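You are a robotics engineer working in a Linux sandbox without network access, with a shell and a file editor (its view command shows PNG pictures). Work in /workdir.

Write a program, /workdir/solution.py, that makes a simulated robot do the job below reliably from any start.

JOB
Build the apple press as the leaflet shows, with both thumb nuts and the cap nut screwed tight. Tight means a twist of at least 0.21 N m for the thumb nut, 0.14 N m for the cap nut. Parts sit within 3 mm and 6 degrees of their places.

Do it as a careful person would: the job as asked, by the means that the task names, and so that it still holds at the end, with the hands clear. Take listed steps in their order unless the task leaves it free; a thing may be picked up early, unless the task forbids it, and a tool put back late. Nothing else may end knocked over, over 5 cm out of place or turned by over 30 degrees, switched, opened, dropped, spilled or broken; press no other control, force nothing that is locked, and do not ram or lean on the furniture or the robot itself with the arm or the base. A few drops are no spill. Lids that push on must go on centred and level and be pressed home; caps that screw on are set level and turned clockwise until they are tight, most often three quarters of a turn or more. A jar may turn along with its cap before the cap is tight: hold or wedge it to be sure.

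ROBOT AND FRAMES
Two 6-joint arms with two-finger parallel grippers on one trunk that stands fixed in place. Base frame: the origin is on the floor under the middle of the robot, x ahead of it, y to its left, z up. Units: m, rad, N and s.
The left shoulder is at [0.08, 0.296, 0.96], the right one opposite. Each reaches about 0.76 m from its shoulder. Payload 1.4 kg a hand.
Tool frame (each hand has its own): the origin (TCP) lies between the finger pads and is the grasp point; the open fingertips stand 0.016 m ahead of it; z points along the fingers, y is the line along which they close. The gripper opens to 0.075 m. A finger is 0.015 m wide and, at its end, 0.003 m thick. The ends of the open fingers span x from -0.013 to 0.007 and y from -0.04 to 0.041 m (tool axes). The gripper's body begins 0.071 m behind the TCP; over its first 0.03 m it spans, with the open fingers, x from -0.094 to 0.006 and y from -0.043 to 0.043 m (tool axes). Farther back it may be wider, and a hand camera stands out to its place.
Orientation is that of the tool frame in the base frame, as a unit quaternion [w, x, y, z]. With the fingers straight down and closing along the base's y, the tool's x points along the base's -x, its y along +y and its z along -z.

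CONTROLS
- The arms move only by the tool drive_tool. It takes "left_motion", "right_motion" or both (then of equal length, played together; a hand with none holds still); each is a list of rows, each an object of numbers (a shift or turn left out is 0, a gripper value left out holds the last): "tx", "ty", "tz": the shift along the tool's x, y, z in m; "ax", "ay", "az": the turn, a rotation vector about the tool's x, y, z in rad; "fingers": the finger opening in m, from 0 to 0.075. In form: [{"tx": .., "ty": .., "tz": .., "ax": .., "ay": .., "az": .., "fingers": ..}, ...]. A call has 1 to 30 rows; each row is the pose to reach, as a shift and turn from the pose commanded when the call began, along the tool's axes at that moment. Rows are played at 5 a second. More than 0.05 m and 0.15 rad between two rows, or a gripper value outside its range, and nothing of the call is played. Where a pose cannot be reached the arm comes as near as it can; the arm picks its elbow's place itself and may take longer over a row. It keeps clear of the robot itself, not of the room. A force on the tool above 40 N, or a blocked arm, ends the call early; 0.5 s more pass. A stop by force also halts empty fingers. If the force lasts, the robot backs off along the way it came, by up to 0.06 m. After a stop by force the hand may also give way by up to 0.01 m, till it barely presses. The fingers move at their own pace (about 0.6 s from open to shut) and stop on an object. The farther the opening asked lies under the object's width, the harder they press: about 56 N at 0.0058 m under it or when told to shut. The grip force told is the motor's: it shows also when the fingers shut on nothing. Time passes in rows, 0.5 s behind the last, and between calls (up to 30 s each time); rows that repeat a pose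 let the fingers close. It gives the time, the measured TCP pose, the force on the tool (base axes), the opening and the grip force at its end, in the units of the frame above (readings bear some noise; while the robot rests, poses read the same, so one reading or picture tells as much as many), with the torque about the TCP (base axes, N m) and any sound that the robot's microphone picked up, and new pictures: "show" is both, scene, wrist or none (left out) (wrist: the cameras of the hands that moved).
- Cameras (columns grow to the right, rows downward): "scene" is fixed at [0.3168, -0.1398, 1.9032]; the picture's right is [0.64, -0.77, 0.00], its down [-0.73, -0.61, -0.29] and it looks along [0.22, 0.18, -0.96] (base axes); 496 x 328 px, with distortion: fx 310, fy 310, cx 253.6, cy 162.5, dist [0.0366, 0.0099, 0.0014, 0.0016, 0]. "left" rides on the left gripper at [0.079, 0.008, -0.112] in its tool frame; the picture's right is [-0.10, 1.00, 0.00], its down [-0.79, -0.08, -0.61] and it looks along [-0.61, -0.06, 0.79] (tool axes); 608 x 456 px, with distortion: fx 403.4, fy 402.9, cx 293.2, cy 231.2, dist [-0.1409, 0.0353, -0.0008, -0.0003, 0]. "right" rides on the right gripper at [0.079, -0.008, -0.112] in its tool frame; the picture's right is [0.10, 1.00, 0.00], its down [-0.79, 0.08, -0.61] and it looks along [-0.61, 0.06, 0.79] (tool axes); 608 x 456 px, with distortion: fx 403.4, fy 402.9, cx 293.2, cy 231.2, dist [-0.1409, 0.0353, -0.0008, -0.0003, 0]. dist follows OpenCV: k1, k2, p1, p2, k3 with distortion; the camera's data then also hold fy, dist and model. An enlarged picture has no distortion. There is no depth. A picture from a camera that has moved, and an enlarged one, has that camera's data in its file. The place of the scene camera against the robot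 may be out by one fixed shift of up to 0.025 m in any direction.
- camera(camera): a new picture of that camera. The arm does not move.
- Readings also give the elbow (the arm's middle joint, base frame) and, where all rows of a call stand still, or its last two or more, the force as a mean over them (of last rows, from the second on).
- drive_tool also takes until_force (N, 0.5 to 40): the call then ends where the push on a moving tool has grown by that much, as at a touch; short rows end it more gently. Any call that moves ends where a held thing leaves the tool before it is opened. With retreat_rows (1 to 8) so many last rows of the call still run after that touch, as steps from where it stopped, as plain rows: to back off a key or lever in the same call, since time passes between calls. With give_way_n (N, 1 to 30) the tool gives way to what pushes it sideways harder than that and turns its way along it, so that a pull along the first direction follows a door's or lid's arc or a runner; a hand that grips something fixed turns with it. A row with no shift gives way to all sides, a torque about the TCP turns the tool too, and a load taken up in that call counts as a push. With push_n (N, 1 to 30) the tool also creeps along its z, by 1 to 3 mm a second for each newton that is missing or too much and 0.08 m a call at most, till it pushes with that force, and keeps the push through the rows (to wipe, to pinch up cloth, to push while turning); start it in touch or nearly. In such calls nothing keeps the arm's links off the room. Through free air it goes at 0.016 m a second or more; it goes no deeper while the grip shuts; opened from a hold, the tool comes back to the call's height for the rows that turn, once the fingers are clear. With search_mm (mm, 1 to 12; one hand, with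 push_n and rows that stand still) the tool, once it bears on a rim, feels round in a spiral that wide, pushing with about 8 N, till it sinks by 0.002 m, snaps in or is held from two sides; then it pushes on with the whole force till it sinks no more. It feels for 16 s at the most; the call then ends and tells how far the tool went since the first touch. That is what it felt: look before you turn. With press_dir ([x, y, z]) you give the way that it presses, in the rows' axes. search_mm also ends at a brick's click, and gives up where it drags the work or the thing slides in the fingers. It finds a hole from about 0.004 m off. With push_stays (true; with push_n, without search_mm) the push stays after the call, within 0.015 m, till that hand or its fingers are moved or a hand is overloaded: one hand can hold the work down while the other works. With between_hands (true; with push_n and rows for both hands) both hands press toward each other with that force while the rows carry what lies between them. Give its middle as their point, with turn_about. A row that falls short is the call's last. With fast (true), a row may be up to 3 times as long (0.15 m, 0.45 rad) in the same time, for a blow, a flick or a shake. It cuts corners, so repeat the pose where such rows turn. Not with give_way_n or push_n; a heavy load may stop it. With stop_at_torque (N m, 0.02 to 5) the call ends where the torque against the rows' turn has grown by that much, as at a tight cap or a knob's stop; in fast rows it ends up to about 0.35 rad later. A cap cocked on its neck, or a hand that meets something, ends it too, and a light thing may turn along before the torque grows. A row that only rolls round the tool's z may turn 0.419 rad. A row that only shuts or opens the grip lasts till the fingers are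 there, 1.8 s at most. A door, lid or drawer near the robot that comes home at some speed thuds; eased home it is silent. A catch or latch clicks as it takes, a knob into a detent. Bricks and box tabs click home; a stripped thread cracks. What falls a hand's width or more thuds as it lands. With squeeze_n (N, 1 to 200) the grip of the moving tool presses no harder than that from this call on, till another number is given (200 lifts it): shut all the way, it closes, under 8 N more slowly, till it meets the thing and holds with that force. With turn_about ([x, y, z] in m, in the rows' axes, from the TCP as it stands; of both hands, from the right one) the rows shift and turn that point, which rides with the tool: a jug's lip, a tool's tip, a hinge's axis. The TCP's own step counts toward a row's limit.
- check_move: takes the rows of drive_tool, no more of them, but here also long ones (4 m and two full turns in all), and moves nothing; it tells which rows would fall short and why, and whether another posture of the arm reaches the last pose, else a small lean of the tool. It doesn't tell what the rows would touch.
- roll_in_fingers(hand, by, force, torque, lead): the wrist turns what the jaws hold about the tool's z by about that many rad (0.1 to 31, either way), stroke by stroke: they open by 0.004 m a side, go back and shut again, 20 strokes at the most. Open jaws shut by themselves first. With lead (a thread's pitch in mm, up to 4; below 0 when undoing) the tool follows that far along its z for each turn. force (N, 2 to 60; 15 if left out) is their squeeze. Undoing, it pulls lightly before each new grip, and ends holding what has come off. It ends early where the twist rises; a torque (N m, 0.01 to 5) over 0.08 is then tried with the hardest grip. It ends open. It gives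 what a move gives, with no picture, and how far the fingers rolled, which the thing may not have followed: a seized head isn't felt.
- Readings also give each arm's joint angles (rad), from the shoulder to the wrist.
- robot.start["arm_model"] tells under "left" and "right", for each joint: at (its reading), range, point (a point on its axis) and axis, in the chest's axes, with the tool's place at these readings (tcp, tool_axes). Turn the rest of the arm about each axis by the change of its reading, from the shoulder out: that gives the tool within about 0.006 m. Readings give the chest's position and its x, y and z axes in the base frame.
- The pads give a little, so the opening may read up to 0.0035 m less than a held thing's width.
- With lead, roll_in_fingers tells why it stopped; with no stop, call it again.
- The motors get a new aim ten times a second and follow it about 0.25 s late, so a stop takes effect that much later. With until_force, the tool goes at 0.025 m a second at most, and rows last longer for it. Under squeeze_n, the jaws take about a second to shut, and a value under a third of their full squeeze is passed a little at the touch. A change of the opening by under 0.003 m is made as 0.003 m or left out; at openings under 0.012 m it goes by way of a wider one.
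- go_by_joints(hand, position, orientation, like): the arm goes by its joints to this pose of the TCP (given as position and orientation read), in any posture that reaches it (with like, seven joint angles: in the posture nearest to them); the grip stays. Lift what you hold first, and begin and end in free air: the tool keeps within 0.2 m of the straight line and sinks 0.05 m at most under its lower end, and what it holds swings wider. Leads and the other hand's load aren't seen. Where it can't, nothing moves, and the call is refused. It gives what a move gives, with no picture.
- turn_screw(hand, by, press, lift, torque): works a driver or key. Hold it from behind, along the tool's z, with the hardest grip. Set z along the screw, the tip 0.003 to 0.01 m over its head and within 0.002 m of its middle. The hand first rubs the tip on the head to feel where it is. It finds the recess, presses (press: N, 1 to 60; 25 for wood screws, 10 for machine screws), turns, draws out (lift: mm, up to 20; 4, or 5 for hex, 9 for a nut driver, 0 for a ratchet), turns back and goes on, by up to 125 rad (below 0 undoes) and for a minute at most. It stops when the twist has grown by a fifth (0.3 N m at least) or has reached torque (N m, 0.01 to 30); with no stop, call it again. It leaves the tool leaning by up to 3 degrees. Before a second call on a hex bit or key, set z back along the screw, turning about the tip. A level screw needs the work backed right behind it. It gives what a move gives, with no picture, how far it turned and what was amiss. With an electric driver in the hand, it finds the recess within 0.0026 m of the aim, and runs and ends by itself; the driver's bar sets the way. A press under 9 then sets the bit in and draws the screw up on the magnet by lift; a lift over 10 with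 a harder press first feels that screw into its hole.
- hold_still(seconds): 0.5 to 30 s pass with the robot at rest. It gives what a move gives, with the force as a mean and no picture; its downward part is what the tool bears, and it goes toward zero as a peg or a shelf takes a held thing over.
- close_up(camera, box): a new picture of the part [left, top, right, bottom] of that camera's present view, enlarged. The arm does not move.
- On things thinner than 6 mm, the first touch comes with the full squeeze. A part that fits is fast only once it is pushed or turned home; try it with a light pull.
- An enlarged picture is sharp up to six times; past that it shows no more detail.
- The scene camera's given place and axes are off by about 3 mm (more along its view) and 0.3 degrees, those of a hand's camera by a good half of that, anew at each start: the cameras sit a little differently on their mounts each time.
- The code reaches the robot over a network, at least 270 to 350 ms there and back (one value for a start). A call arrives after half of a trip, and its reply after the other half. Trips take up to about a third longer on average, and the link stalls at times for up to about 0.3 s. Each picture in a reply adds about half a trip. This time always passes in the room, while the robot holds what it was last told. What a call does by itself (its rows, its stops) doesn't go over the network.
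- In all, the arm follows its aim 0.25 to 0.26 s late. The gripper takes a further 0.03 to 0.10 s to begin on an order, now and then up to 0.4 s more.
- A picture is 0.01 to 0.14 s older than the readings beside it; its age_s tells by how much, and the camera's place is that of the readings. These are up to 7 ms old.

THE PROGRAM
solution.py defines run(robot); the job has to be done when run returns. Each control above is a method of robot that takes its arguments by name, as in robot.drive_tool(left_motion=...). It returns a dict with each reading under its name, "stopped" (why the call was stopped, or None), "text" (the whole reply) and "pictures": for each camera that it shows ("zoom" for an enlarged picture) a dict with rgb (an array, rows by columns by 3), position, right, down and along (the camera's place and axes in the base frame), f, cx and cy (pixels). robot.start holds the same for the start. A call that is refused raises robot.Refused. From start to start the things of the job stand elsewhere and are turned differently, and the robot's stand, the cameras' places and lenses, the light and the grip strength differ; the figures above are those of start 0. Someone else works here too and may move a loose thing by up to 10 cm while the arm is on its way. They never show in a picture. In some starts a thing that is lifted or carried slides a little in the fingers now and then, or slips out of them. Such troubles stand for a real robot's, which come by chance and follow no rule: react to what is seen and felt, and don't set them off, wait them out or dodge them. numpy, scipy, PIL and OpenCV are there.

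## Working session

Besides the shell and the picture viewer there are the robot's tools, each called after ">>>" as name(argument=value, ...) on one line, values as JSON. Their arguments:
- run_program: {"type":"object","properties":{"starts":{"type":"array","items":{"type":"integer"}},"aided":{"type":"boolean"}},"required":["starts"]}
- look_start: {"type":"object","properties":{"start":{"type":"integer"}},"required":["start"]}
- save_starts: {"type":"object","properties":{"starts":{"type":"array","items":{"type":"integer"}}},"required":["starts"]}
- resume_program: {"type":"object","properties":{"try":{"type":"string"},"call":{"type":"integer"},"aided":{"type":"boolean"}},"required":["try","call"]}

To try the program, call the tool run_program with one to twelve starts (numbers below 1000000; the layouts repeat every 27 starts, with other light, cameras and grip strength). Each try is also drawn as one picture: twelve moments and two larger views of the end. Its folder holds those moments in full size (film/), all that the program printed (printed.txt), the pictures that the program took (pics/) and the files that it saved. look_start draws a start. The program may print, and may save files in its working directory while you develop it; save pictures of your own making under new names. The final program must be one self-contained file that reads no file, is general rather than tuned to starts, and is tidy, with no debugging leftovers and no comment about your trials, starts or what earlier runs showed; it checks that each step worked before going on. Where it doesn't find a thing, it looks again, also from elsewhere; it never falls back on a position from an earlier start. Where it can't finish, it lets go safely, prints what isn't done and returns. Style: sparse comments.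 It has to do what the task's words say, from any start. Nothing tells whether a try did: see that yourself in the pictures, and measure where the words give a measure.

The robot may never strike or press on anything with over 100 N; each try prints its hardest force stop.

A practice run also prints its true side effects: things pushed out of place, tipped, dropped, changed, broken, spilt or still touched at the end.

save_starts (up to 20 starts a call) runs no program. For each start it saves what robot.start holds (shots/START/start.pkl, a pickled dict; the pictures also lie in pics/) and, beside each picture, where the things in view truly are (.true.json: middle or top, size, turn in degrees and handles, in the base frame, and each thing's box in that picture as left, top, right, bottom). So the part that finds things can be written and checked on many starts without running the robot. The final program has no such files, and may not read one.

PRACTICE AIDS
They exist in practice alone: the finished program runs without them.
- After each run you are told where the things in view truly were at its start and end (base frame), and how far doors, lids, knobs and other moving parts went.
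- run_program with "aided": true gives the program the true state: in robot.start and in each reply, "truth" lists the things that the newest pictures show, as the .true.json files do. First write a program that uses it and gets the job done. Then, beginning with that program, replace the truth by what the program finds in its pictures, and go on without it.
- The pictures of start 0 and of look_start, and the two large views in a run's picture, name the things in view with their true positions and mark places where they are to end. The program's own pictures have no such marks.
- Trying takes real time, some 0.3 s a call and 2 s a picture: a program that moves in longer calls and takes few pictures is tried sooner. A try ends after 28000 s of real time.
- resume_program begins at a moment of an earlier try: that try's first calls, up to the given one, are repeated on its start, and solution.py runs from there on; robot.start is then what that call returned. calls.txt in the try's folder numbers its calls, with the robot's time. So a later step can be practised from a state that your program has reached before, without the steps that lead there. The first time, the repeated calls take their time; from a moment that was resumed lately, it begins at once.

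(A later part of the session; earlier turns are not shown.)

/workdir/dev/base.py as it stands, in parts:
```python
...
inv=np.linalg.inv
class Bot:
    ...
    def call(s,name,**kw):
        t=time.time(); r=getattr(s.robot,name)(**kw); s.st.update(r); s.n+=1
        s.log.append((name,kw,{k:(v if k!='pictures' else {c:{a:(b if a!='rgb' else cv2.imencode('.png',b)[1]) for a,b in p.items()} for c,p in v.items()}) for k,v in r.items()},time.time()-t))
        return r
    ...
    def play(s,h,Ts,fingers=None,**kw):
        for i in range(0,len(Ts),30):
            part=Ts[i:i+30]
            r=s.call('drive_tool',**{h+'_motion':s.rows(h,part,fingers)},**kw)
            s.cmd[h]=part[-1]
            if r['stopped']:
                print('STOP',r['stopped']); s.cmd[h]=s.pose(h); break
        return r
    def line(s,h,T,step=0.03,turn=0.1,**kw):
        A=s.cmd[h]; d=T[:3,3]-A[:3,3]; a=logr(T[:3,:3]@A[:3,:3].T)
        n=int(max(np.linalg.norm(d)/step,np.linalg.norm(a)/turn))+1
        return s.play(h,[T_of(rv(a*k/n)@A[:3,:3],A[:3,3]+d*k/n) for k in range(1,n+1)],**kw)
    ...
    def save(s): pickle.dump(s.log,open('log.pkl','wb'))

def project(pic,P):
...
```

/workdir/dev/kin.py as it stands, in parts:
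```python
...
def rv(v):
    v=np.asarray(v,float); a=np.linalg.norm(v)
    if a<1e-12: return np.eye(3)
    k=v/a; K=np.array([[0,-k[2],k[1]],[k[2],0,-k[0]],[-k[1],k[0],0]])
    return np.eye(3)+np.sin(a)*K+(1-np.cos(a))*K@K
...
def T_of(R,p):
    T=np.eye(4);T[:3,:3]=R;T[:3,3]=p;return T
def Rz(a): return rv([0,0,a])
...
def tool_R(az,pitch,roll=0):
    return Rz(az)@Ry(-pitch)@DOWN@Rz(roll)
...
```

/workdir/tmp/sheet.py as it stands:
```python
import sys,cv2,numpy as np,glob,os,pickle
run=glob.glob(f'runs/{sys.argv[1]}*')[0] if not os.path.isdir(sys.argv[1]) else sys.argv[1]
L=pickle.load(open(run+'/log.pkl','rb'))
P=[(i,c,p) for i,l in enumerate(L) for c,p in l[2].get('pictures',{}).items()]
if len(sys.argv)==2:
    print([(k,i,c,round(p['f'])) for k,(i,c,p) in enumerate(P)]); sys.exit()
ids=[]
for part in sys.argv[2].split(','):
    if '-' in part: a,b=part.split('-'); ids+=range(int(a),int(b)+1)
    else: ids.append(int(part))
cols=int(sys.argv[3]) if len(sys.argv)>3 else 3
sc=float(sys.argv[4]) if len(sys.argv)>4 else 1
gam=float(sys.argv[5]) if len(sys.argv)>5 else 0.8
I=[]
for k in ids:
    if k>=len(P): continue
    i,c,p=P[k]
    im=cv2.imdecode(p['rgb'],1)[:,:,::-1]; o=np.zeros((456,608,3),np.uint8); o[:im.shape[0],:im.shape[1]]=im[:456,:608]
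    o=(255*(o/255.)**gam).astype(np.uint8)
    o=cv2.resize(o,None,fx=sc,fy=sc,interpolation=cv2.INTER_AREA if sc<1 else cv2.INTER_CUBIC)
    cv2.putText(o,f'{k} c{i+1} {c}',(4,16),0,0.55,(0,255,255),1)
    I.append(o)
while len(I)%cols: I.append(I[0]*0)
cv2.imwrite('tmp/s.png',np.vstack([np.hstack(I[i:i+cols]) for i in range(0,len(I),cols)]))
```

View /workdir/tmp/s1.png

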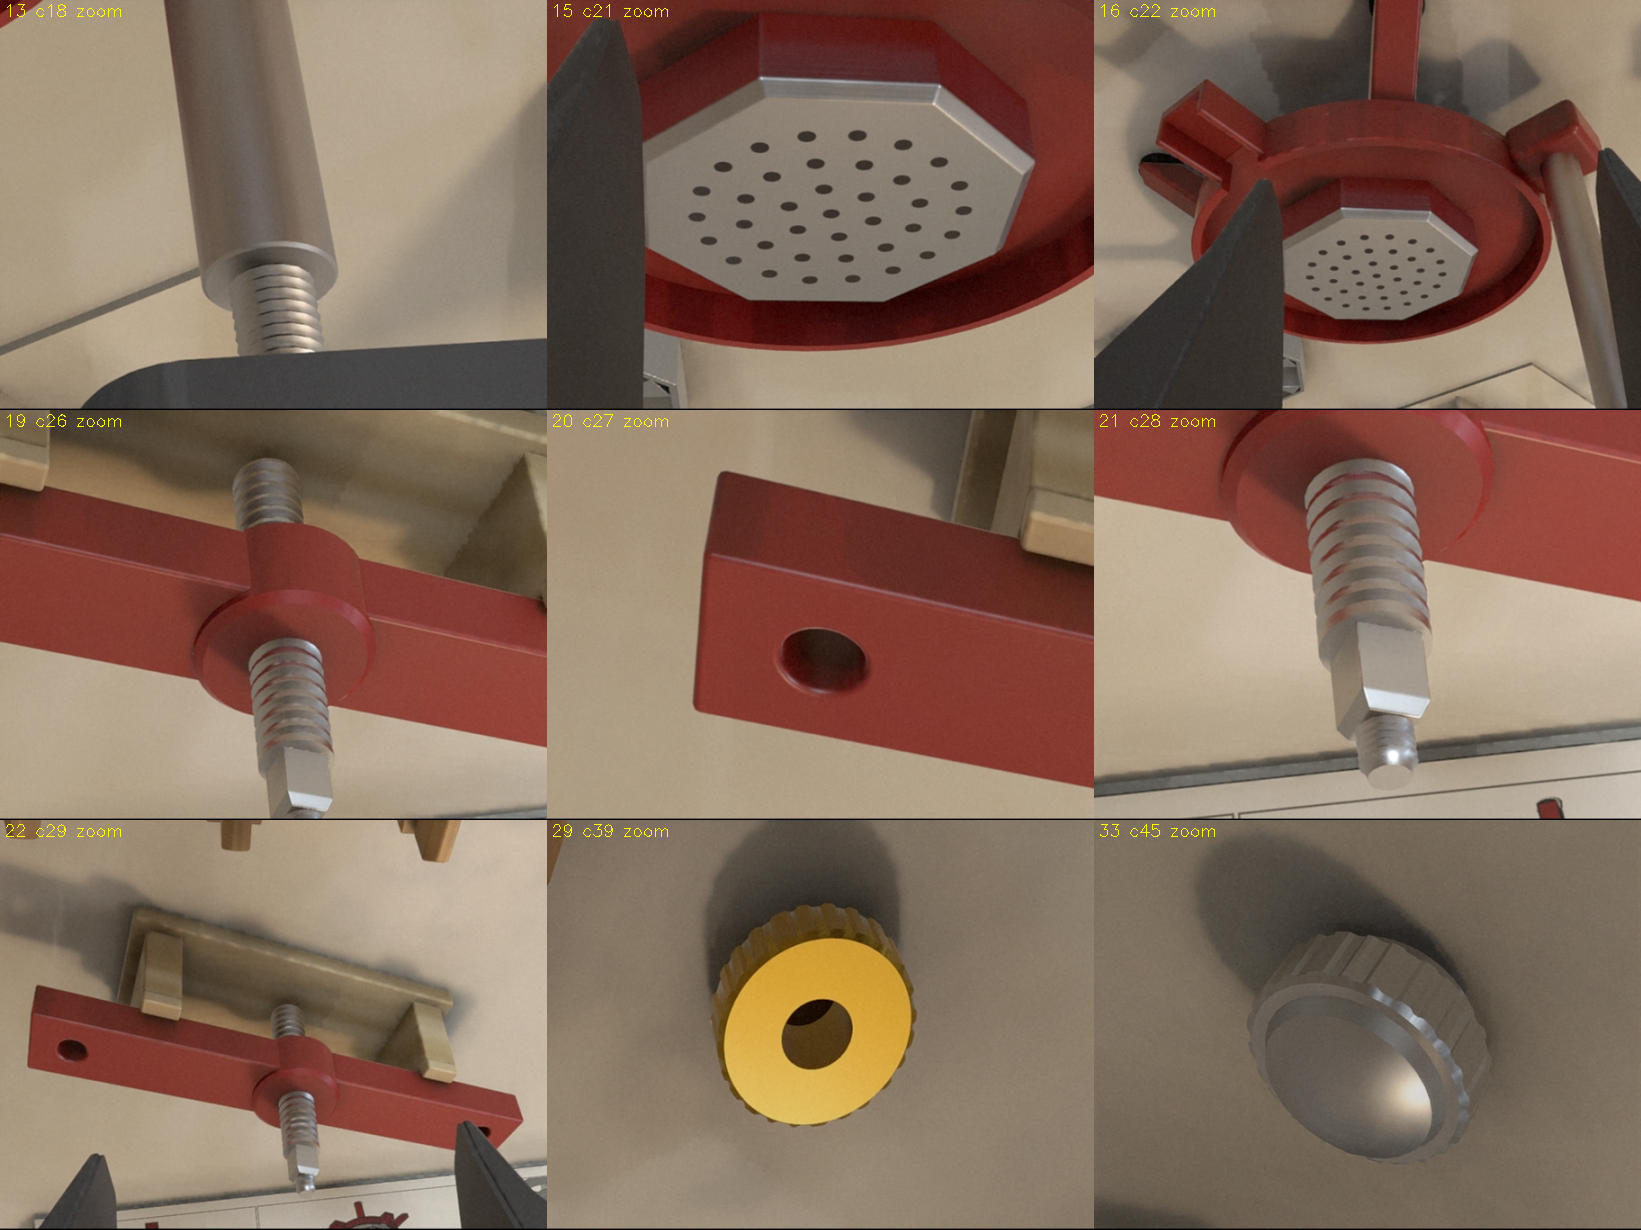

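View /workdir/tmp/s.png

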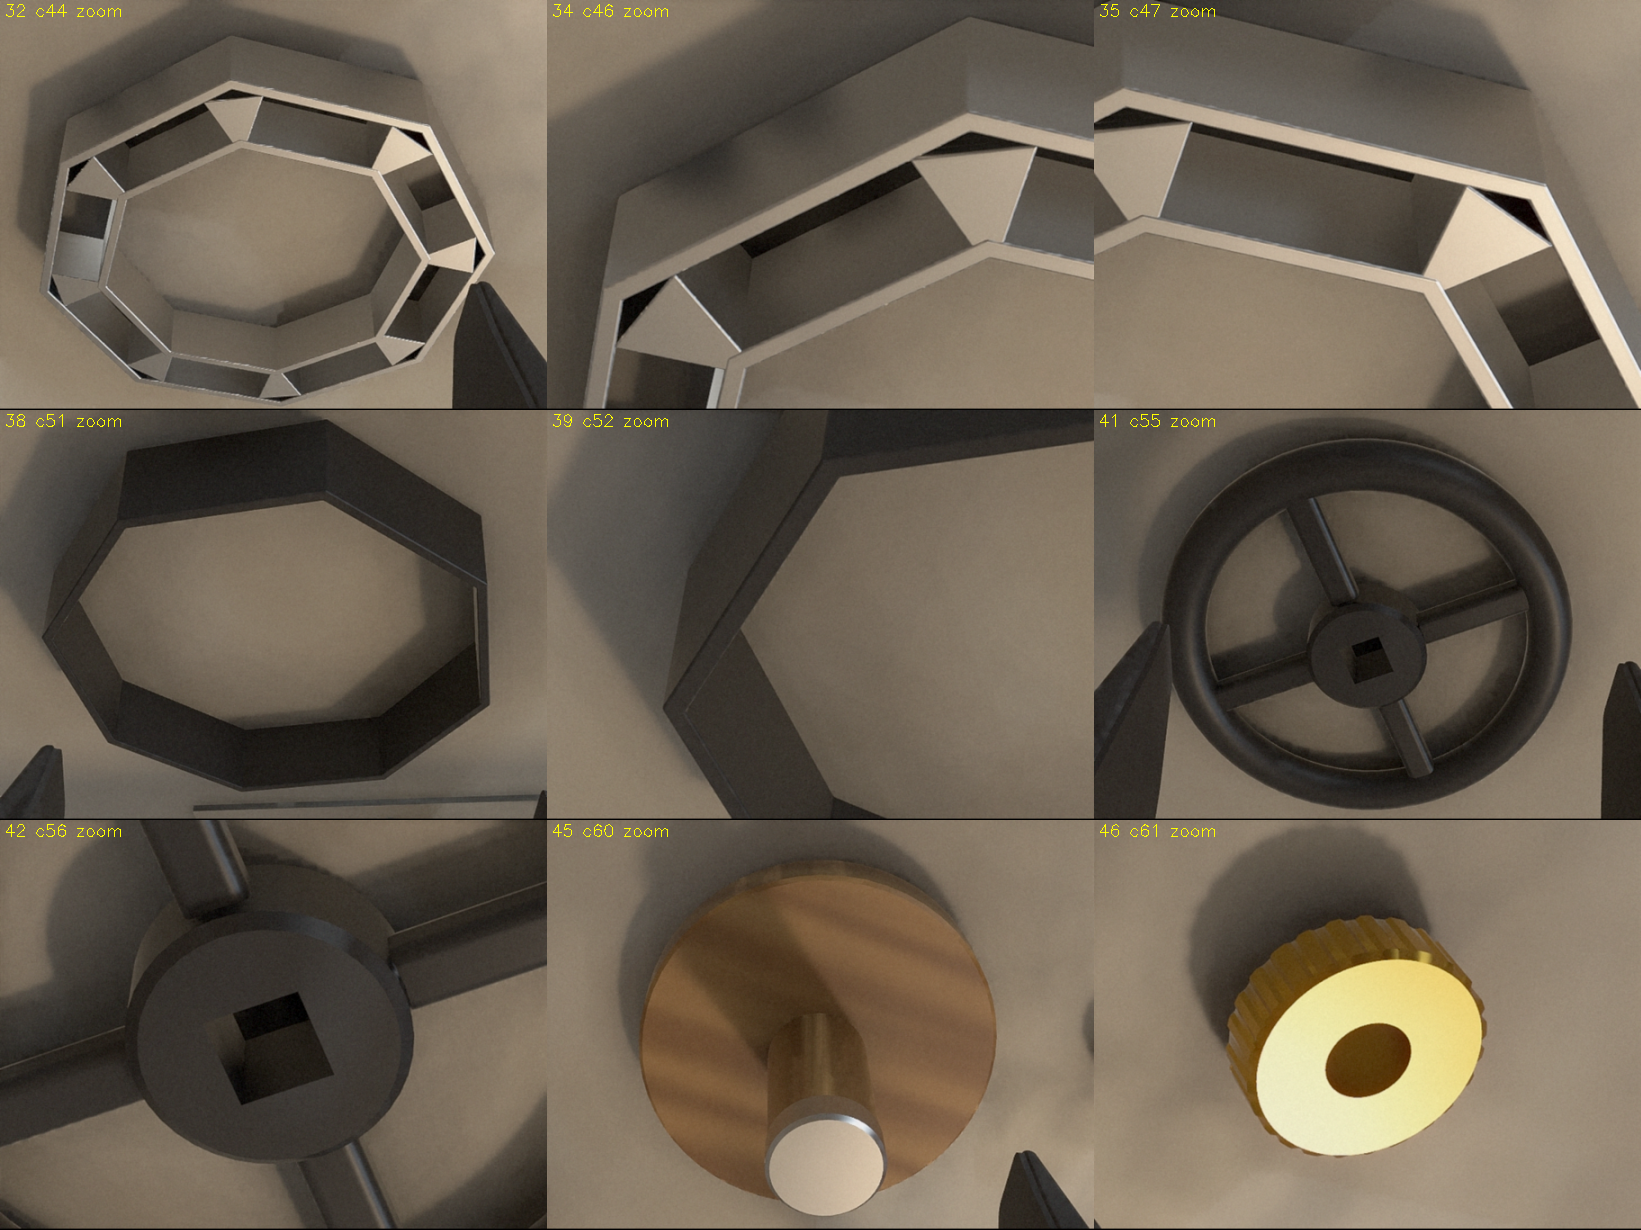

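```bash
cd /workdir; cat > tmp/p1.py <<'E'
def run(robot):
    b=Bot(robot)
    sc=robot.start['pictures']['scene']
    tr={t['name']:np.array(t['centre']) for t in robot.start['truth']}
    def zoom(P,size):
        x,y=project(sc,P); w=max(size*sc['f']/((P-sc['position'])@sc['along']),83)
        x=np.clip(x,w/2,496-w/2); y=np.clip(y,w*.33,328-w*.33)
        b.call('close_up',camera='scene',box=[int(x-w/2),int(y-w*.33),int(x+w/2),int(y+w*.33)])
    def go(h,p,az,pitch,roll=0,f=None):
        T=T_of(tool_R(np.radians(az),np.radians(pitch),np.radians(roll)),p)
        r=b.line(h,T,fingers=f)
    try:
        zoom(tr['press stand']-[0,0,.02],0.4)
        zoom(tr['press stand']-[0,0,.07],0.25)
        zoom(tr['press stand']+[0,0.1,.08],0.1)
        zoom(tr['press beam'],0.3)
        zoom(tr['oak stave'],0.3)
        zoom(tr['socket ring'],0.1)
        zoom(tr['pressing plate'],0.1)
        side=sc['position'][1]>0.5
        if side:
            P=np.array([0.45,0.2,0.95])
            for pose in ((0,0,0),(0,0,90),(0,0,-90),(0,35,0)):
                go('left',P,*pose); zoom(P+[0,0,.08],0.4)
        else:
            P=np.array([0.55,0.15,1.1])
            for pose in ((-20,90,0),(-20,90,90),(-20,90,-90)):
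                go('left',P,*pose); zoom(P+[-.1,0.03,0],0.45)
        go('left',[0.42,0.5,0.9],20,0)
        go('right',[0.42,-0.52,0.9],-20,0)
        for f in (0.075,0.04,0.0):
            for h in ('left','right'):
                b.play(h,[b.cmd[h]]*4,fingers=f); print(b.st[h+'_grip_width'])
                b.call('camera',camera=h)
    finally:
        b.save()
E
cat dev/kin.py dev/base.py tmp/p1.py > solution.py
```

```text
(no output)
```

>>> run_program(starts=[12,19], aided=true)

```text
start 12: the program ran to its end; ended at 42 s after 30 calls; force stops 0; side effects: none; picture: runs/008_start12/film.png
truly, at the start (base frame, m): press stand middle [0.586, 0.003, 0.846], turned -89.0 degrees; socket ring middle [0.66, -0.245, 0.75], turned -91.0 degrees; oak stave middle [0.506, 0.349, 0.805], turned -117.0 degrees; oak stave middle [0.568, 0.317, 0.805], turned -117.0 degrees; oak stave middle [0.483, 0.304, 0.805], turned -117.0 degrees; oak stave middle [0.545, 0.273, 0.805], turned -117.0 degrees; oak stave middle [0.523, 0.228, 0.805], turned -117.0 degrees; oak stave middle [0.46, 0.26, 0.805], turned -117.0 degrees; oak stave middle [0.438, 0.215, 0.805], turned -117.0 degrees; oak stave middle [0.5, 0.183, 0.805], turned -117.0 degrees; basket hoop middle [0.695, -0.395, 0.753], turned -91.0 degrees; pressing plate middle [0.426, -0.191, 0.774], turned -62.0 degrees; press beam middle [0.756, 0.293, 0.808], turned -70.0 degrees; hand wheel middle [0.429, -0.343, 0.747], turned -72.0 degrees; thumb nut middle [0.536, -0.205, 0.748], turned -87.0 degrees; thumb nut middle [0.543, -0.291, 0.748], turned -103.0 degrees
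truly, at the end (base frame, m): press stand middle [0.586, 0.003, 0.846], turned -89.0 degrees; socket ring middle [0.66, -0.245, 0.75], turned -91.0 degrees; oak stave middle [0.506, 0.349, 0.805], turned -117.0 degrees; oak stave middle [0.568, 0.317, 0.805], turned -117.0 degrees; oak stave middle [0.483, 0.304, 0.805], turned -117.0 degrees; oak stave middle [0.545, 0.273, 0.805], turned -117.0 degrees; oak stave middle [0.5, 0.183, 0.805], turned -117.0 degrees; basket hoop middle [0.695, -0.395, 0.753], turned -91.0 degrees; pressing plate middle [0.426, -0.191, 0.774], turned -62.0 degrees; press beam middle [0.756, 0.293, 0.808], turned -70.0 degrees; hand wheel middle [0.429, -0.343, 0.747], turned -72.0 degrees; thumb nut middle [0.536, -0.205, 0.748], turned -87.0 degrees; thumb nut middle [0.543, -0.291, 0.748], turned -103.0 degrees; cap nut middle [0.562, -0.389, 0.751], turned -92.0 degrees; stave rack middle [0.503, 0.266, 0.753], turned -117.0 degrees; beam rest middle [0.756, 0.293, 0.768], turned -70.0 degrees
0.075
0.075
0.04
0.04
0.0
0.0

start 19: the program ran to its end; ended at 41 s after 28 calls; force stops 0; side effects: none; picture: runs/008_start19/film.png
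truly, at the start (base frame, m): press stand middle [0.562, -0.049, 0.846], turned -88.0 degrees; socket ring middle [0.714, -0.275, 0.75], turned -67.0 degrees; oak stave middle [0.447, 0.269, 0.805], turned -79.0 degrees; oak stave middle [0.516, 0.282, 0.805], turned -79.0 degrees; oak stave middle [0.457, 0.22, 0.805], turned -79.0 degrees; oak stave middle [0.525, 0.232, 0.805], turned -79.0 degrees; oak stave middle [0.535, 0.183, 0.805], turned -79.0 degrees; oak stave middle [0.466, 0.17, 0.805], turned -79.0 degrees; oak stave middle [0.475, 0.121, 0.805], turned -79.0 degrees; oak stave middle [0.544, 0.134, 0.805], turned -79.0 degrees; basket hoop middle [0.733, -0.487, 0.753], turned -74.0 degrees; pressing plate middle [0.419, -0.234, 0.774], turned -87.0 degrees; press beam middle [0.753, 0.134, 0.808], turned -99.0 degrees; hand wheel middle [0.438, -0.39, 0.747], turned -70.0 degrees; thumb nut middle [0.548, -0.21, 0.748], turned -68.0 degrees; thumb nut middle [0.574, -0.335, 0.748], turned -75.0 degrees
truly, at the end (base frame, m): press stand middle [0.562, -0.049, 0.846], turned -88.0 degrees; socket ring middle [0.714, -0.275, 0.75], turned -67.0 degrees; oak stave middle [0.447, 0.269, 0.805], turned -79.0 degrees; oak stave middle [0.516, 0.282, 0.805], turned -79.0 degrees; oak stave middle [0.457, 0.22, 0.805], turned -79.0 degrees; oak stave middle [0.525, 0.232, 0.805], turned -79.0 degrees; oak stave middle [0.535, 0.183, 0.805], turned -79.0 degrees; oak stave middle [0.466, 0.17, 0.805], turned -79.0 degrees; oak stave middle [0.475, 0.121, 0.805], turned -79.0 degrees; oak stave middle [0.544, 0.134, 0.805], turned -79.0 degrees; basket hoop middle [0.733, -0.487, 0.753], turned -74.0 degrees; pressing plate middle [0.419, -0.234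, 0.774], turned -87.0 degrees; press beam middle [0.753, 0.134, 0.808], turned -99.0 degrees; hand wheel middle [0.438, -0.39, 0.747], turned -70.0 degrees; thumb nut middle [0.548, -0.21, 0.748], turned -68.0 degrees; thumb nut middle [0.574, -0.335, 0.748], turned -75.0 degrees
0.075
0.075
0.04
0.04
0.0
0.0
```

```bash
cd /workdir; ls -la --time-style=full-iso runs/*/log.pkl;  python3 tmp/sheet.py runs/008_start12 0,1,2,3,4,7,8,9,10 3 0.9; cp tmp/s.png tmp/s1.png;  python3 tmp/sheet.py runs/009_start19 0,1,3,7,8,9,10,12,14 3 0.9
```

```text
-rw-r--r-- 1 agent agent    88828 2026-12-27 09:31:52.590569805 +0000 runs/005_start0/log.pkl
-rw-r--r-- 1 agent agent 17692265 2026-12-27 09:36:41.576272609 +0000 runs/007_start0/log.pkl
-rw-r--r-- 1 agent agent  4445321 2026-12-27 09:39:56.476279326 +0000 runs/008_start12/log.pkl
-rw-r--r-- 1 agent agent  4768194 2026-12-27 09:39:58.468279395 +0000 runs/008_start19/log.pklTraceback (most recent call last):
  File "/workdir/tmp/sheet.py", line 2, in <module>
    run=glob.glob(f'runs/{sys.argv[1]}*')[0] if not os.path.isdir(sys.argv[1]) else sys.argv[1]
        ~~~~~~~~~~~~~~~~~~~~~~~~~~~~~~~~~^^^
IndexError: list index out of range
```

```bash
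cd /workdir; python3 tmp/sheet.py runs/008_start19 0,1,3,7,8,9,10,12,14 3 0.9
```

```text
(no output)
```

View /workdir/tmp/s1.png

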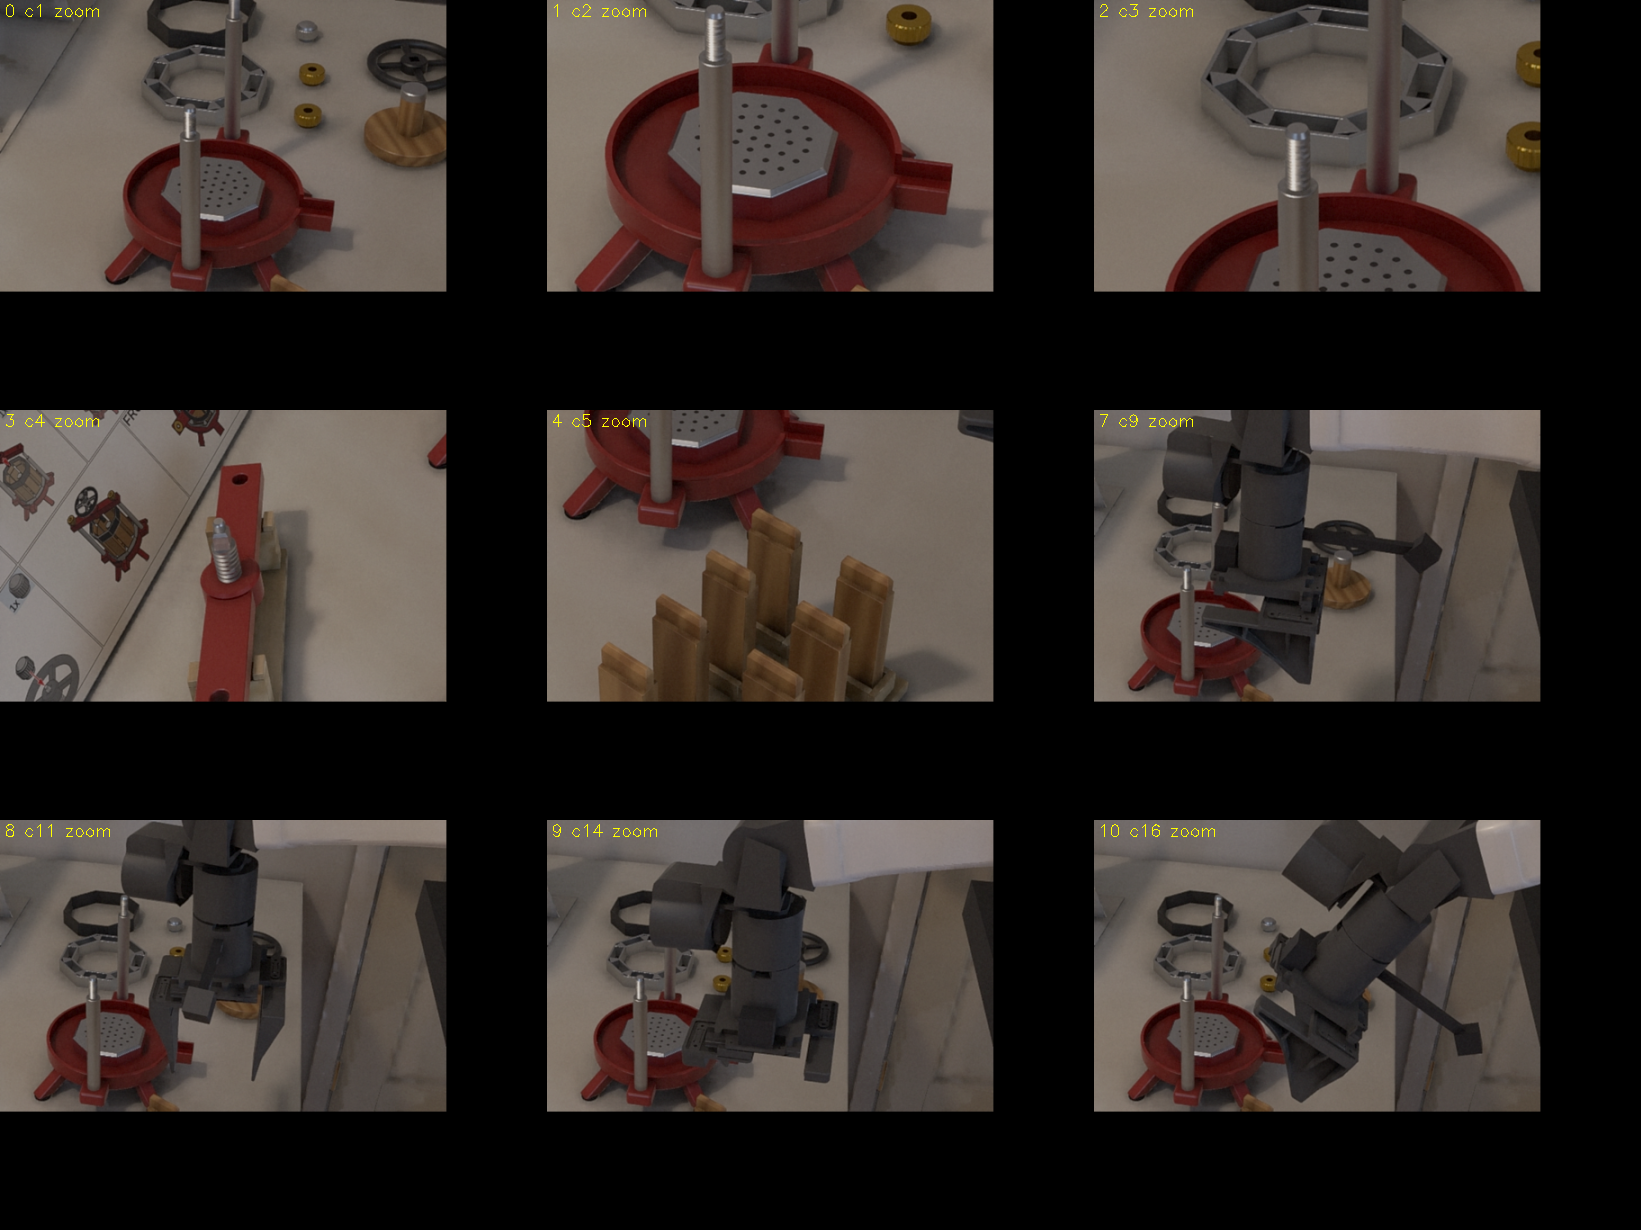

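View /workdir/tmp/s.png

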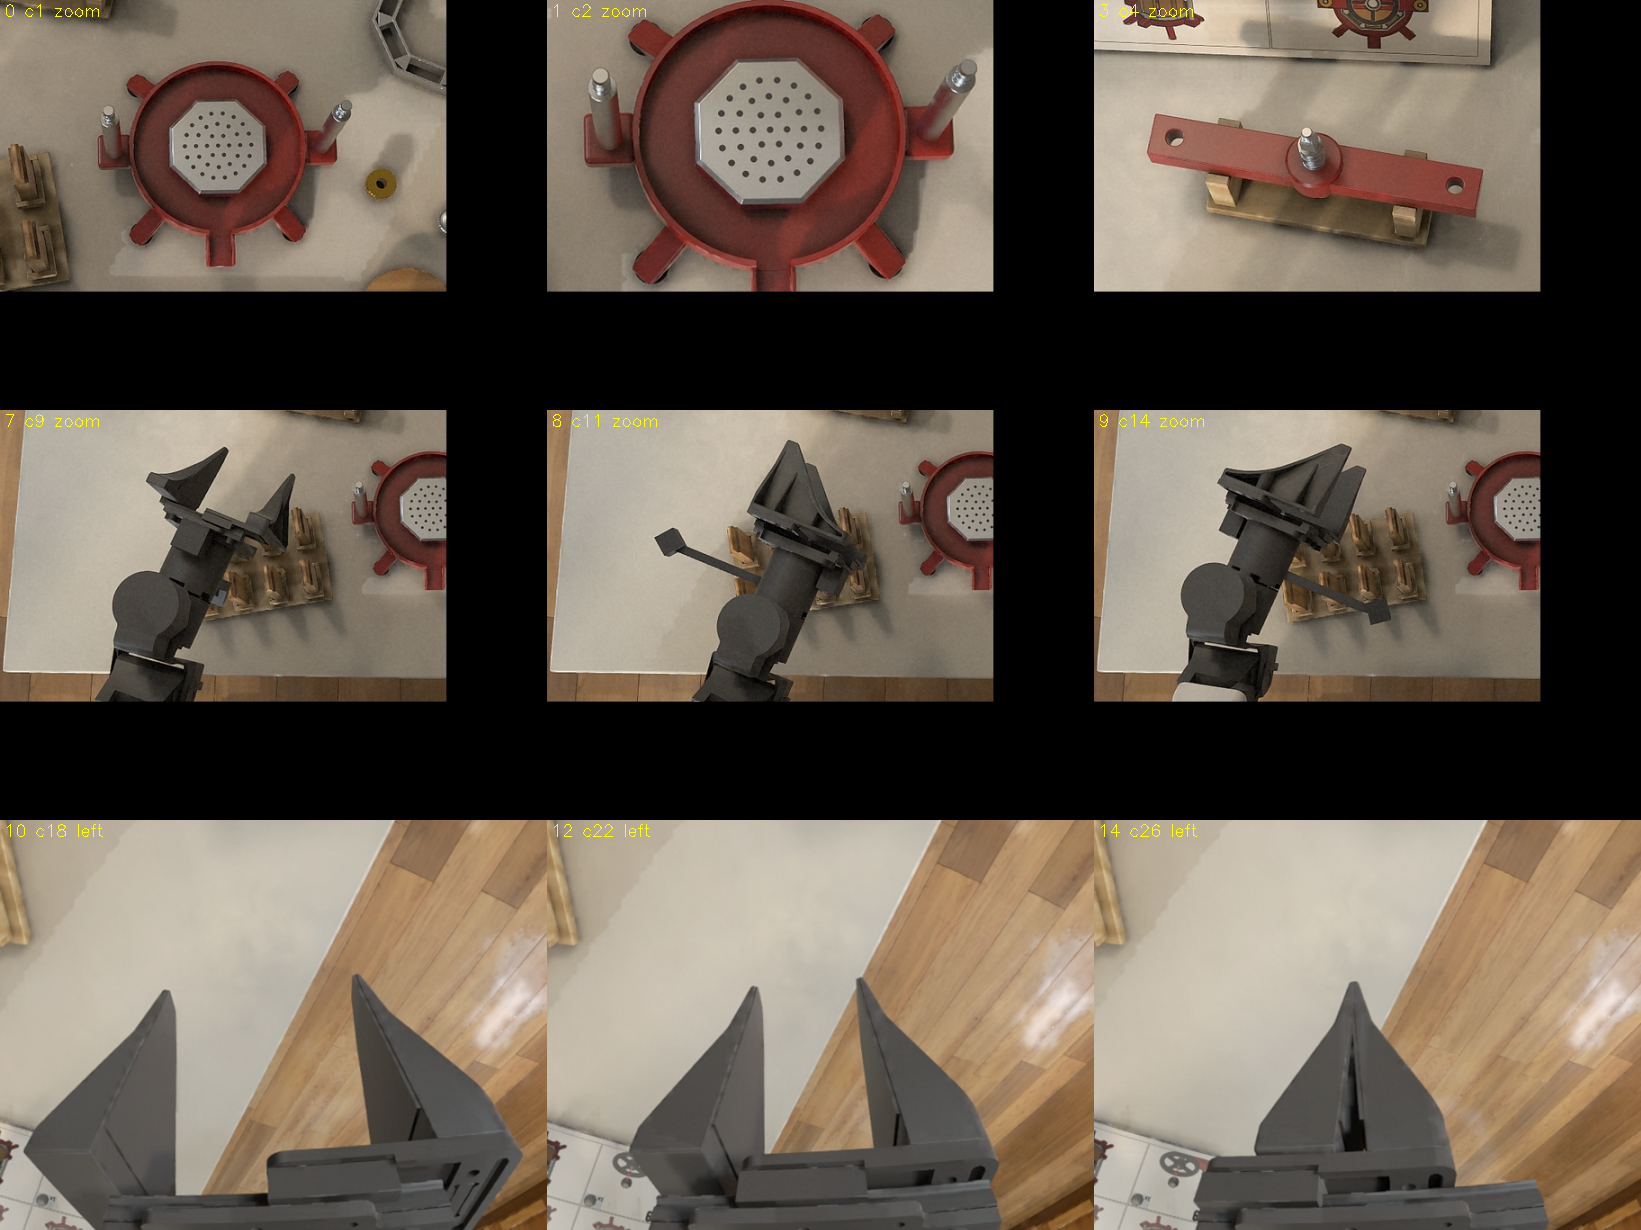

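```bash
cd /workdir; cat > dev/geo.py <<'E'
import cv2
from scipy.spatial import ConvexHull

def ngon(r,n=16,cx=0,cy=0,phase=0):
    a=phase+np.arange(n)*2*np.pi/n
    return np.c_[cx+r*np.cos(a),cy+r*np.sin(a)]
def octagon(flat): return ngon(flat/np.cos(np.pi/8),8,phase=np.pi/8)
def rect(hx,hy,cx=0,cy=0): return np.array([[cx+hx,cy+hy],[cx-hx,cy+hy],[cx-hx,cy-hy],[cx+hx,cy-hy]])
def at(poly,z): return np.c_[poly,np.full(len(poly),z)]
def turned(poly,a): return poly@Rz(a)[:2,:2].T
def apply(T,P): return P@T[:3,:3].T+T[:3,3]

class Shape:
    """Edges and convex solids of a part, given in mm and kept in m."""
    def __init__(s): s.segs=[]; s.circles=[]; s.cones=[]; s.hulls=[]; s._pl=None
    def edge(s,a,b): s.segs.append(np.array([a,b],float)/1000)
    def loop(s,poly,z):
        P=at(poly,z)
        for a,b in zip(P,np.roll(P,-1,0)): s.edge(a,b)
    def ribs(s,p0,z0,p1,z1):
        for a,b in zip(at(p0,z0),at(p1,z1)): s.edge(a,b)
    def solid(s,*P): s.hulls.append(np.vstack(P)/1000)
    def prism(s,p0,z0,z1,p1=None,loops=(1,1),ribs=True):
        p1=p0 if p1 is None else p1
        s.solid(at(p0,z0),at(p1,z1))
        if loops[0]: s.loop(p0,z0)
        if loops[1]: s.loop(p1,z1)
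        if ribs: s.ribs(p0,z0,p1,z1)
    def circle(s,r,z,cx=0,cy=0): s.circles.append(np.array([cx,cy,z,r])/1000)
    def cylinder(s,r,z0,z1,cx=0,cy=0,r1=None,loops=(1,1),solid=True):
        r1=r if r1 is None else r1
        s.cones.append(np.array([cx,cy,z0,r,z1,r1])/1000)
        if solid: s.solid(at(ngon(r,16,cx,cy),z0),at(ngon(r1,16,cx,cy),z1))
        if loops[0]: s.circle(r,z0,cx,cy)
        if loops[1]: s.circle(r1,z1,cx,cy)
    def tube(s,outer,inner,z0,z1,skip=()):
        for k in range(len(outer)):
            if k in skip: continue
            q=np.array([outer[k-1],outer[k],inner[k],inner[k-1]]); s.solid(at(q,z0),at(q,z1))
    @property
    def planes(s):
        if s._pl is None:
            s._pl=[]
            for H in s.hulls:
                E=np.unique(np.round(ConvexHull(H).equations,7),axis=0)
                c=(H.min(0)+H.max(0))/2
                s._pl.append((E,c,np.linalg.norm(H-c,axis=1).max()))
        return s._pl
    def sample(s,eye,step,counts=None):
        P=[];D=[];N=[]
        def count(length):
            n=counts[len(N)] if counts else max(1,int(length/step)); N.append(n); return n
        def seg(a,b):
            L=np.linalg.norm(b-a); n=count(L); t=((np.arange(n)+.5)/n)[:,None]
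            P.append(a+t*(b-a)); D.append(np.tile((b-a)/L,(n,1)))
        for a,b in s.segs: seg(a,b)
        for cx,cy,z,r in s.circles:
            n=max(count(2*np.pi*r),6); a=np.arange(n)*2*np.pi/n
            P.append(np.c_[cx+r*np.cos(a),cy+r*np.sin(a),np.full(n,z)]); D.append(np.c_[-np.sin(a),np.cos(a),0*a])
        for cx,cy,z0,r0,z1,r1 in s.cones:
            d=np.hypot(eye[0]-cx,eye[1]-cy); k=(r0+(r1-r0)*(eye[2]-z0)/(z1-z0))/d
            for sg in (-1,1):
                if abs(k)>=1: N.append(0); continue
                a=np.arctan2(eye[1]-cy,eye[0]-cx)+sg*np.arccos(k); u=np.array([np.cos(a),np.sin(a),0])
                seg(np.array([cx,cy,z0])+r0*u,np.array([cx,cy,z1])+r1*u)
        return np.vstack(P),np.vstack(D),N
    def hides(s,P,eye,grow=-0.0003):
        out=np.zeros(len(P),bool); V=eye-P; VV=(V*V).sum(1)
        for E,c,r in s.planes:
            t=np.clip(((c-P)*V).sum(1)/VV,0,1)
            i=np.nonzero(~out&(np.linalg.norm(P+t[:,None]*V-c,axis=1)<r+abs(grow)))[0]
            if not len(i): continue
            a=P[i]@E[:,:3].T+E[:,3]-grow; b=V[i]@E[:,:3].T
            b=np.where(np.abs(b)<1e-9,1e-9,b); t=-a/b
            lo=np.where(b<0,t,0).max(1); hi=np.where(b>0,t,1).min(1)
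            out[i]=np.maximum(lo,0)<np.minimum(hi,1)
        return out

class View:
    def __init__(s,pic):
        rgb=pic['rgb'] if pic['rgb'].ndim==3 else cv2.imdecode(pic['rgb'],1)
        s.rgb=rgb; s.h,s.w=rgb.shape[:2]
        u,_,v=np.linalg.svd(np.c_[pic['right'],pic['down'],pic['along']])
        s.T=T_of(u@v,pic['position'])
        s.f=np.array([pic['f'],pic.get('fy',pic['f'])]); s.c=np.array([pic['cx'],pic['cy']])+PIXEL_SHIFT
        s.dist=np.array(pic.get('dist',np.zeros(5)),float)
        s.img=cv2.GaussianBlur(np.sqrt(rgb.astype(np.float32)+4)*16,(0,0),0.7)
    def pixels(s,C):
        z=np.maximum(C[...,2],1e-3); x=C[...,0]/z; y=C[...,1]/z
        k1,k2,p1,p2,k3=s.dist; r2=np.minimum(x*x+y*y,1.5); g=1+r2*(k1+r2*(k2+r2*k3))
        return np.stack([x*g+2*p1*x*y+p2*(r2+2*x*x),y*g+p1*(r2+2*y*y)+2*p2*x*y],-1)*s.f+s.c
    def rays(s,uv):
        K=np.array([[s.f[0],0,s.c[0]],[0,s.f[1],s.c[1]],[0,0,1]])
        p=cv2.undistortPointsIter(np.array(uv,float).reshape(-1,1,2),K,s.dist,None,None,(3,30,1e-9)).reshape(-1,2)
        return np.c_[p,np.ones(len(p))]
    def inside(s,uv,m=3): return (uv[...,0]>m)&(uv[...,0]<s.w-1-m)&(uv[...,1]>m)&(uv[...,1]<s.h-1-m)
    def peaks(s,uv,n,reach):
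        """Sub-pixel edge positions along the normals n, and their strengths."""
        k=np.arange(-reach-2,reach+3,dtype=np.float32); t=np.c_[-n[:,1],n[:,0]]; prof=0
        for o in (-1.5,0,1.5):
            m=((uv+o*t)[:,None]+n[:,None]*k[None,:,None]).astype(np.float32)
            prof=prof+cv2.remap(s.img,m[...,0],m[...,1],cv2.INTER_LINEAR,borderMode=cv2.BORDER_REPLICATE)/3
        g=np.linalg.norm(prof[:,2:]-prof[:,:-2],axis=2)/2
        a,b,c=g[:,:-2],g[:,1:-1],g[:,2:]
        top=(b>a)&(b>=c)
        pos=k[2:-2]+np.where(top,0.5*(a-c)/np.minimum(a-2*b+c,-1e-6),0)
        return pos,np.where(top,b,0)
PIXEL_SHIFT=-0.5
E
cat > dev/parts.py <<'E'
def make_stand(floor=36,rim=48,under=28,R=84,wall=3,boss=45.5,boss_z=52,top=43,top_z=55,post=100,post_r=8,shoulder=184,stud=5,tip=212,
               spout=116,spout_w=13,spout_z=44,ear_w=14,ear_z=42,ear_0=28,d1=12,d2=24,d3=35,dot=2.0):
    s=Shape()
    s.cylinder(R,under,rim,solid=False); s.circle(R-wall,rim)
    s.solid(at(ngon(R,24),under),at(ngon(R,24),floor))
    s.tube(ngon(R,24),ngon(R-wall,24),floor,rim,skip=(18,19))
    s.prism(octagon(boss),floor,boss_z); s.prism(octagon(boss),boss_z,top_z,octagon(top),loops=(0,1),ribs=False)
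    s.circle(dot,top_z)
    for r,n in ((d1,6),(d2,12),(d3,18)):
        for x,y in ngon(r,n): s.circle(dot,top_z,x,y)
    for x in (-post,post):
        s.cylinder(post_r,ear_z,shoulder,x,loops=(0,1)); s.cylinder(stud,shoulder,tip-2,x,loops=(0,0)); s.circle(stud-1.5,tip,x)
        s.prism(rect(15,ear_w,np.sign(x)*99),ear_0,ear_z)
    s.prism(rect(spout_w,(spout-R)/2,0,-(spout+R)/2),under+2,spout_z,loops=(1,0))
    return s
def make_ring(out=67.5,inn=46.5,h=20,wo=2.5,wi=2.5,pw=18.2):
    s=Shape()
    s.tube(octagon(out),octagon(inn),0,h)
    for f in (out,inn): s.loop(octagon(f),0); s.loop(octagon(f),h); s.ribs(octagon(f),0,octagon(f),h)
    for k in range(8): s.loop(turned(rect((out-wo-inn-wi)/2,pw,(out-wo+inn+wi)/2),k*np.pi/4),h)
    return s
def make_hoop(out=64,inn=61,h=26):
    s=Shape()
    s.tube(octagon(out),octagon(inn),0,h)
    for f in (out,inn): s.loop(octagon(f),0); s.loop(octagon(f),h)
    return s
def make_stave(t=7,w=17.5,sh=96,tt=3.5,tw=17.5,ch=107,ct=1.8,cw=15.5,h=110):
    s=Shape()
    s.prism(rect(t,w),0,sh); s.prism(rect(tt,tw),sh,ch,loops=(0,1)); s.prism(rect(tt,tw),ch,h,rect(ct,cw),loops=(0,1))
    return s
def make_plate(R=47,h=14,stem=11,cap=62,cr=11.5,top=69):
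    s=Shape()
    s.cylinder(R,0,h); s.cylinder(stem,h,cap,loops=(0,0)); s.cylinder(cr,cap,top-1,loops=(1,1))
    return s
def make_beam(L=115,w=15,h=20,hole=100,hr=6,hub=20,hub0=-3,hub1=23,sr=8,s0=-35,s1=50,sq=5,sq1=63,st=4,top=72):
    s=Shape()
    s.prism(rect(L,w),0,h)
    for x in (-hole,hole): s.circle(hr,h,x)
    s.cylinder(hub,hub0,hub1); s.cylinder(sr,s0,s1,loops=(0,0)); s.prism(rect(sq,sq),s1,sq1-2,loops=(0,1)); s.cylinder(st,sq1-2,top-1,loops=(0,0)); s.circle(st-1,top)
    return s
def make_wheel(R=47.5,r=6,z=7,hub=15,h=14,sq=5.3,sw=4,sz=7):
    s=Shape()
    s.torus=(R/1000,r/1000,z/1000)
    s.tube(ngon(R+r*.7,16),ngon(R-r*.6,16),z-r*.6,z+r*.6)
    s.cylinder(hub,0,h-1); s.loop(rect(sq,sq),h)
    for k in range(4):
        for y in (-sw,sw): s.edge(*at(turned(np.array([[hub+1,y],[R-r-1,y]]),k*np.pi/2),sz))
    return s
def make_nut(R=14.3,z0=3,z1=16,top=13,h=17,hole=5):
    s=Shape()
    s.cylinder(R,z0,z1,loops=(1,0)); s.circle(top,h); s.circle(hole,h)
    return s
def make_cap(R=13.5,z0=2,z1=15,r2=11,z2=18):
    s=Shape()
    s.cylinder(R,z0,z1); s.cylinder(r2,z1,z2,loops=(0,1))
    return s
def make_rack(L=100,w=62,h=10,px=50,py=35,ox=12,oy=23,top=26):
    s=Shape()
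    s.prism(rect(L,w),0,h)
    for i in range(4):
        for j in (-1,1): s.prism(rect(ox,oy,(i-1.5)*px,j*py),h,top,loops=(0,1))
    return s
E
python3 - <<'E'
s=open('/workdir/dev/geo.py').read()
s=s.replace("s.hulls=[]; s._pl=None","s.hulls=[]; s._pl=None; s.torus=None")
s=s.replace("        return np.vstack(P),np.vstack(D),N","""        if s.torus:
            R,r,z=s.torus; n=count(2*np.pi*R); a=np.arange(n)*2*np.pi/n
            u=np.c_[np.cos(a),np.sin(a),0*a]; C=R*u+[0,0,z]; v=eye-C
            vu=(v*u).sum(1); b=np.arctan2(v[:,2],vu); d=np.arccos(r/np.hypot(vu,v[:,2]))
            for sg in (-1,1):
                Q=C+r*(np.cos(b+sg*d)[:,None]*u+np.sin(b+sg*d)[:,None]*[0,0,1])
                P.append(Q); D.append(np.c_[-np.sin(a),np.cos(a),0*a])
        return np.vstack(P),np.vstack(D),N""")
open('/workdir/dev/geo.py','w').write(s)
E
cat > dev/dv.py <<'E'
import sys,pickle,glob,os,json,inspect
for _f in ('kin','base','geo','parts'): exec(open(f'/workdir/dev/{_f}.py').read())
def load(run):
    run=glob.glob(f'/workdir/runs/{run}*')[0]
    L=pickle.load(open(run+'/log.pkl','rb')); st={}; out=[]
    for i,l in enumerate(L):
        st={**st,**l[2]}
        for c,p in l[2].get('pictures',{}).items():
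            v=View(p); v.cam=l[1].get('camera',c); v.st=st; v.call=i+1; out.append(v)
    return out
def visible(v,sh,T,px=5,others=(),counts=None):
    eye=inv(T)[:3,3]; P,D,N=sh.sample(eye,px*np.linalg.norm(eye)/v.f[0],counts)
    C=apply(T,P); uv=v.pixels(C); ok=v.inside(uv)&(C[:,2]>0.02)
    i=np.nonzero(ok)[0]; ok[i]=~sh.hides(P[i],eye)
    for o,To in others:
        i=np.nonzero(ok)[0]; ok[i]=~o.hides(apply(inv(To),C[i]),inv(To)[:3,3],0)
    t=v.pixels(apply(T,P+1e-4*D))-uv; t/=np.linalg.norm(t,axis=1)[:,None]+1e-12
    return P,uv,np.c_[t[:,1],-t[:,0]],ok,N
def overlay(v,items,sc=1.5,gam=0.7):
    im=(255*(v.rgb[:,:,::-1]/255.)**gam).astype(np.uint8); im=cv2.resize(im,None,fx=sc,fy=sc,interpolation=cv2.INTER_CUBIC)
    for sh,T in items:
        P,uv,n,ok,_=visible(v,sh,T,4,[(a,b) for a,b in items if b is not T])
        for u in uv[ok]: cv2.circle(im,tuple(np.round(((u+.5)*sc-.5)*16).astype(int)),12,(0,255,0),-1,cv2.LINE_AA,4)
    return im
def sheet(I,cols,name='tmp/s.png'):
    H=max(i.shape[0] for i in I);W=max(i.shape[1] for i in I)
    I=[cv2.copyMakeBorder(i,0,H-i.shape[0],0,W-i.shape[1],0) for i in I]
    while len(I)%cols: I.append(I[0]*0)
    cv2.imwrite('/workdir/'+name,np.vstack([np.hstack(I[i:i+cols]) for i in range(0,len(I),cols)]))
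def dT(x): return T_of(rv(x[3:]),x[:3])
def pnp(v,pts,uv):
    r=v.rays(uv)[:,:2]; ok,a,t=cv2.solvePnP(np.array(pts,float)/1000,np.ascontiguousarray(r),np.eye(3),None,flags=cv2.SOLVEPNP_SQPNP)
    return T_of(rv(a.ravel()),t.ravel())
def fit_dims(make,views,Ts,free,par,sched=(12,8,5,3,2,1.5,1.2),wp=0.3,others=None):
    """views share the shape parameters; each has a free pose."""
    par={**{k:p.default for k,p in inspect.signature(make).parameters.items()},**par}; Ts=list(Ts); nv=len(views); nf=len(free); p0=dict(par)
    for sig in sched:
        sh=make(**par); shs=[make(**{**par,k:par[k]+0.05}) for k in free]; Js=[];pos=[];st=[]
        for j,(v,T) in enumerate(zip(views,Ts)):
            P,uv,n,ok,N=visible(v,sh,T,5,others[j] if others else ()); J=np.zeros((len(P),nf+6*nv)); eye=inv(T)[:3,3]
            for k,s2 in enumerate(shs): J[:,k]=((v.pixels(apply(T,s2.sample(eye,1,N)[0]))-uv)*n).sum(1)/0.05
            for k in range(6): J[:,nf+6*j+k]=((v.pixels(apply(T@dT(np.eye(6)[k]*1e-5),P))-uv)*n).sum(1)/1e-5
            a,b=v.peaks(uv[ok],n[ok],int(sig*3+1)); Js.append(J[ok]);pos.append(a);st.append(b)
        J=np.vstack(Js);pos=np.vstack(pos);st=np.vstack(st); a=st**2/(st**2+36.)*(st>1.5)
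        L=np.r_[np.full(nf,wp),np.tile([1e3]*3+[30]*3,nv)]; x=np.zeros(J.shape[1]); off=np.r_[[par[k]-p0[k] for k in free],np.zeros(6*nv)]
        for it in range(8):
            w=a*np.exp(-.5*((pos-(J@x)[:,None])/sig)**2); W=w.sum(1); r=(w*pos).sum(1)/(W+1e-9); W=W/(W+.15)/sig**2
            H=(J.T*W)@J+np.diag(L); x=np.linalg.solve(H,(J.T*W)@r-L*off)
        for k,key in enumerate(free): par[key]+=x[k]
        Ts=[T@dT(x[nf+6*j:nf+6*j+6]) for j,T in enumerate(Ts)]
    sd=np.sqrt(np.diag(inv(H)))
    if free: print(' '.join(f'{k}={par[k]:.2f}({sd[i]:.2f})' for i,k in enumerate(free)),'inl',round(float((W*sig**2).mean()),2))
    return par,Ts
def planar(x,y,z,yaw): return T_of(Rz(np.radians(yaw)),[x,y,z])
E
cat > tmp/f1.py <<'E'
exec(open('/workdir/dev/dv.py').read())
A=load('008_start19');B=load('008_start12');C=load('007')
I=[]
for v in (A[0],A[1]): I.append(overlay(v,[(make_stand(),inv(v.T)@planar(0.562+.016,-0.049,0.74,-88))]))
for v in (B[0],B[1]): I.append(overlay(v,[(make_stand(),inv(v.T)@planar(0.586+.016,0.003,0.74,-89))]))
for v in (C[14],C[30]): I.append(overlay(v,[(make_stand(),inv(v.T)@planar(0.566+.016,0.017,0.74,-90))],1.2))
sheet(I,2)
E
python3 tmp/f1.py
```

```text
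(no output)
```

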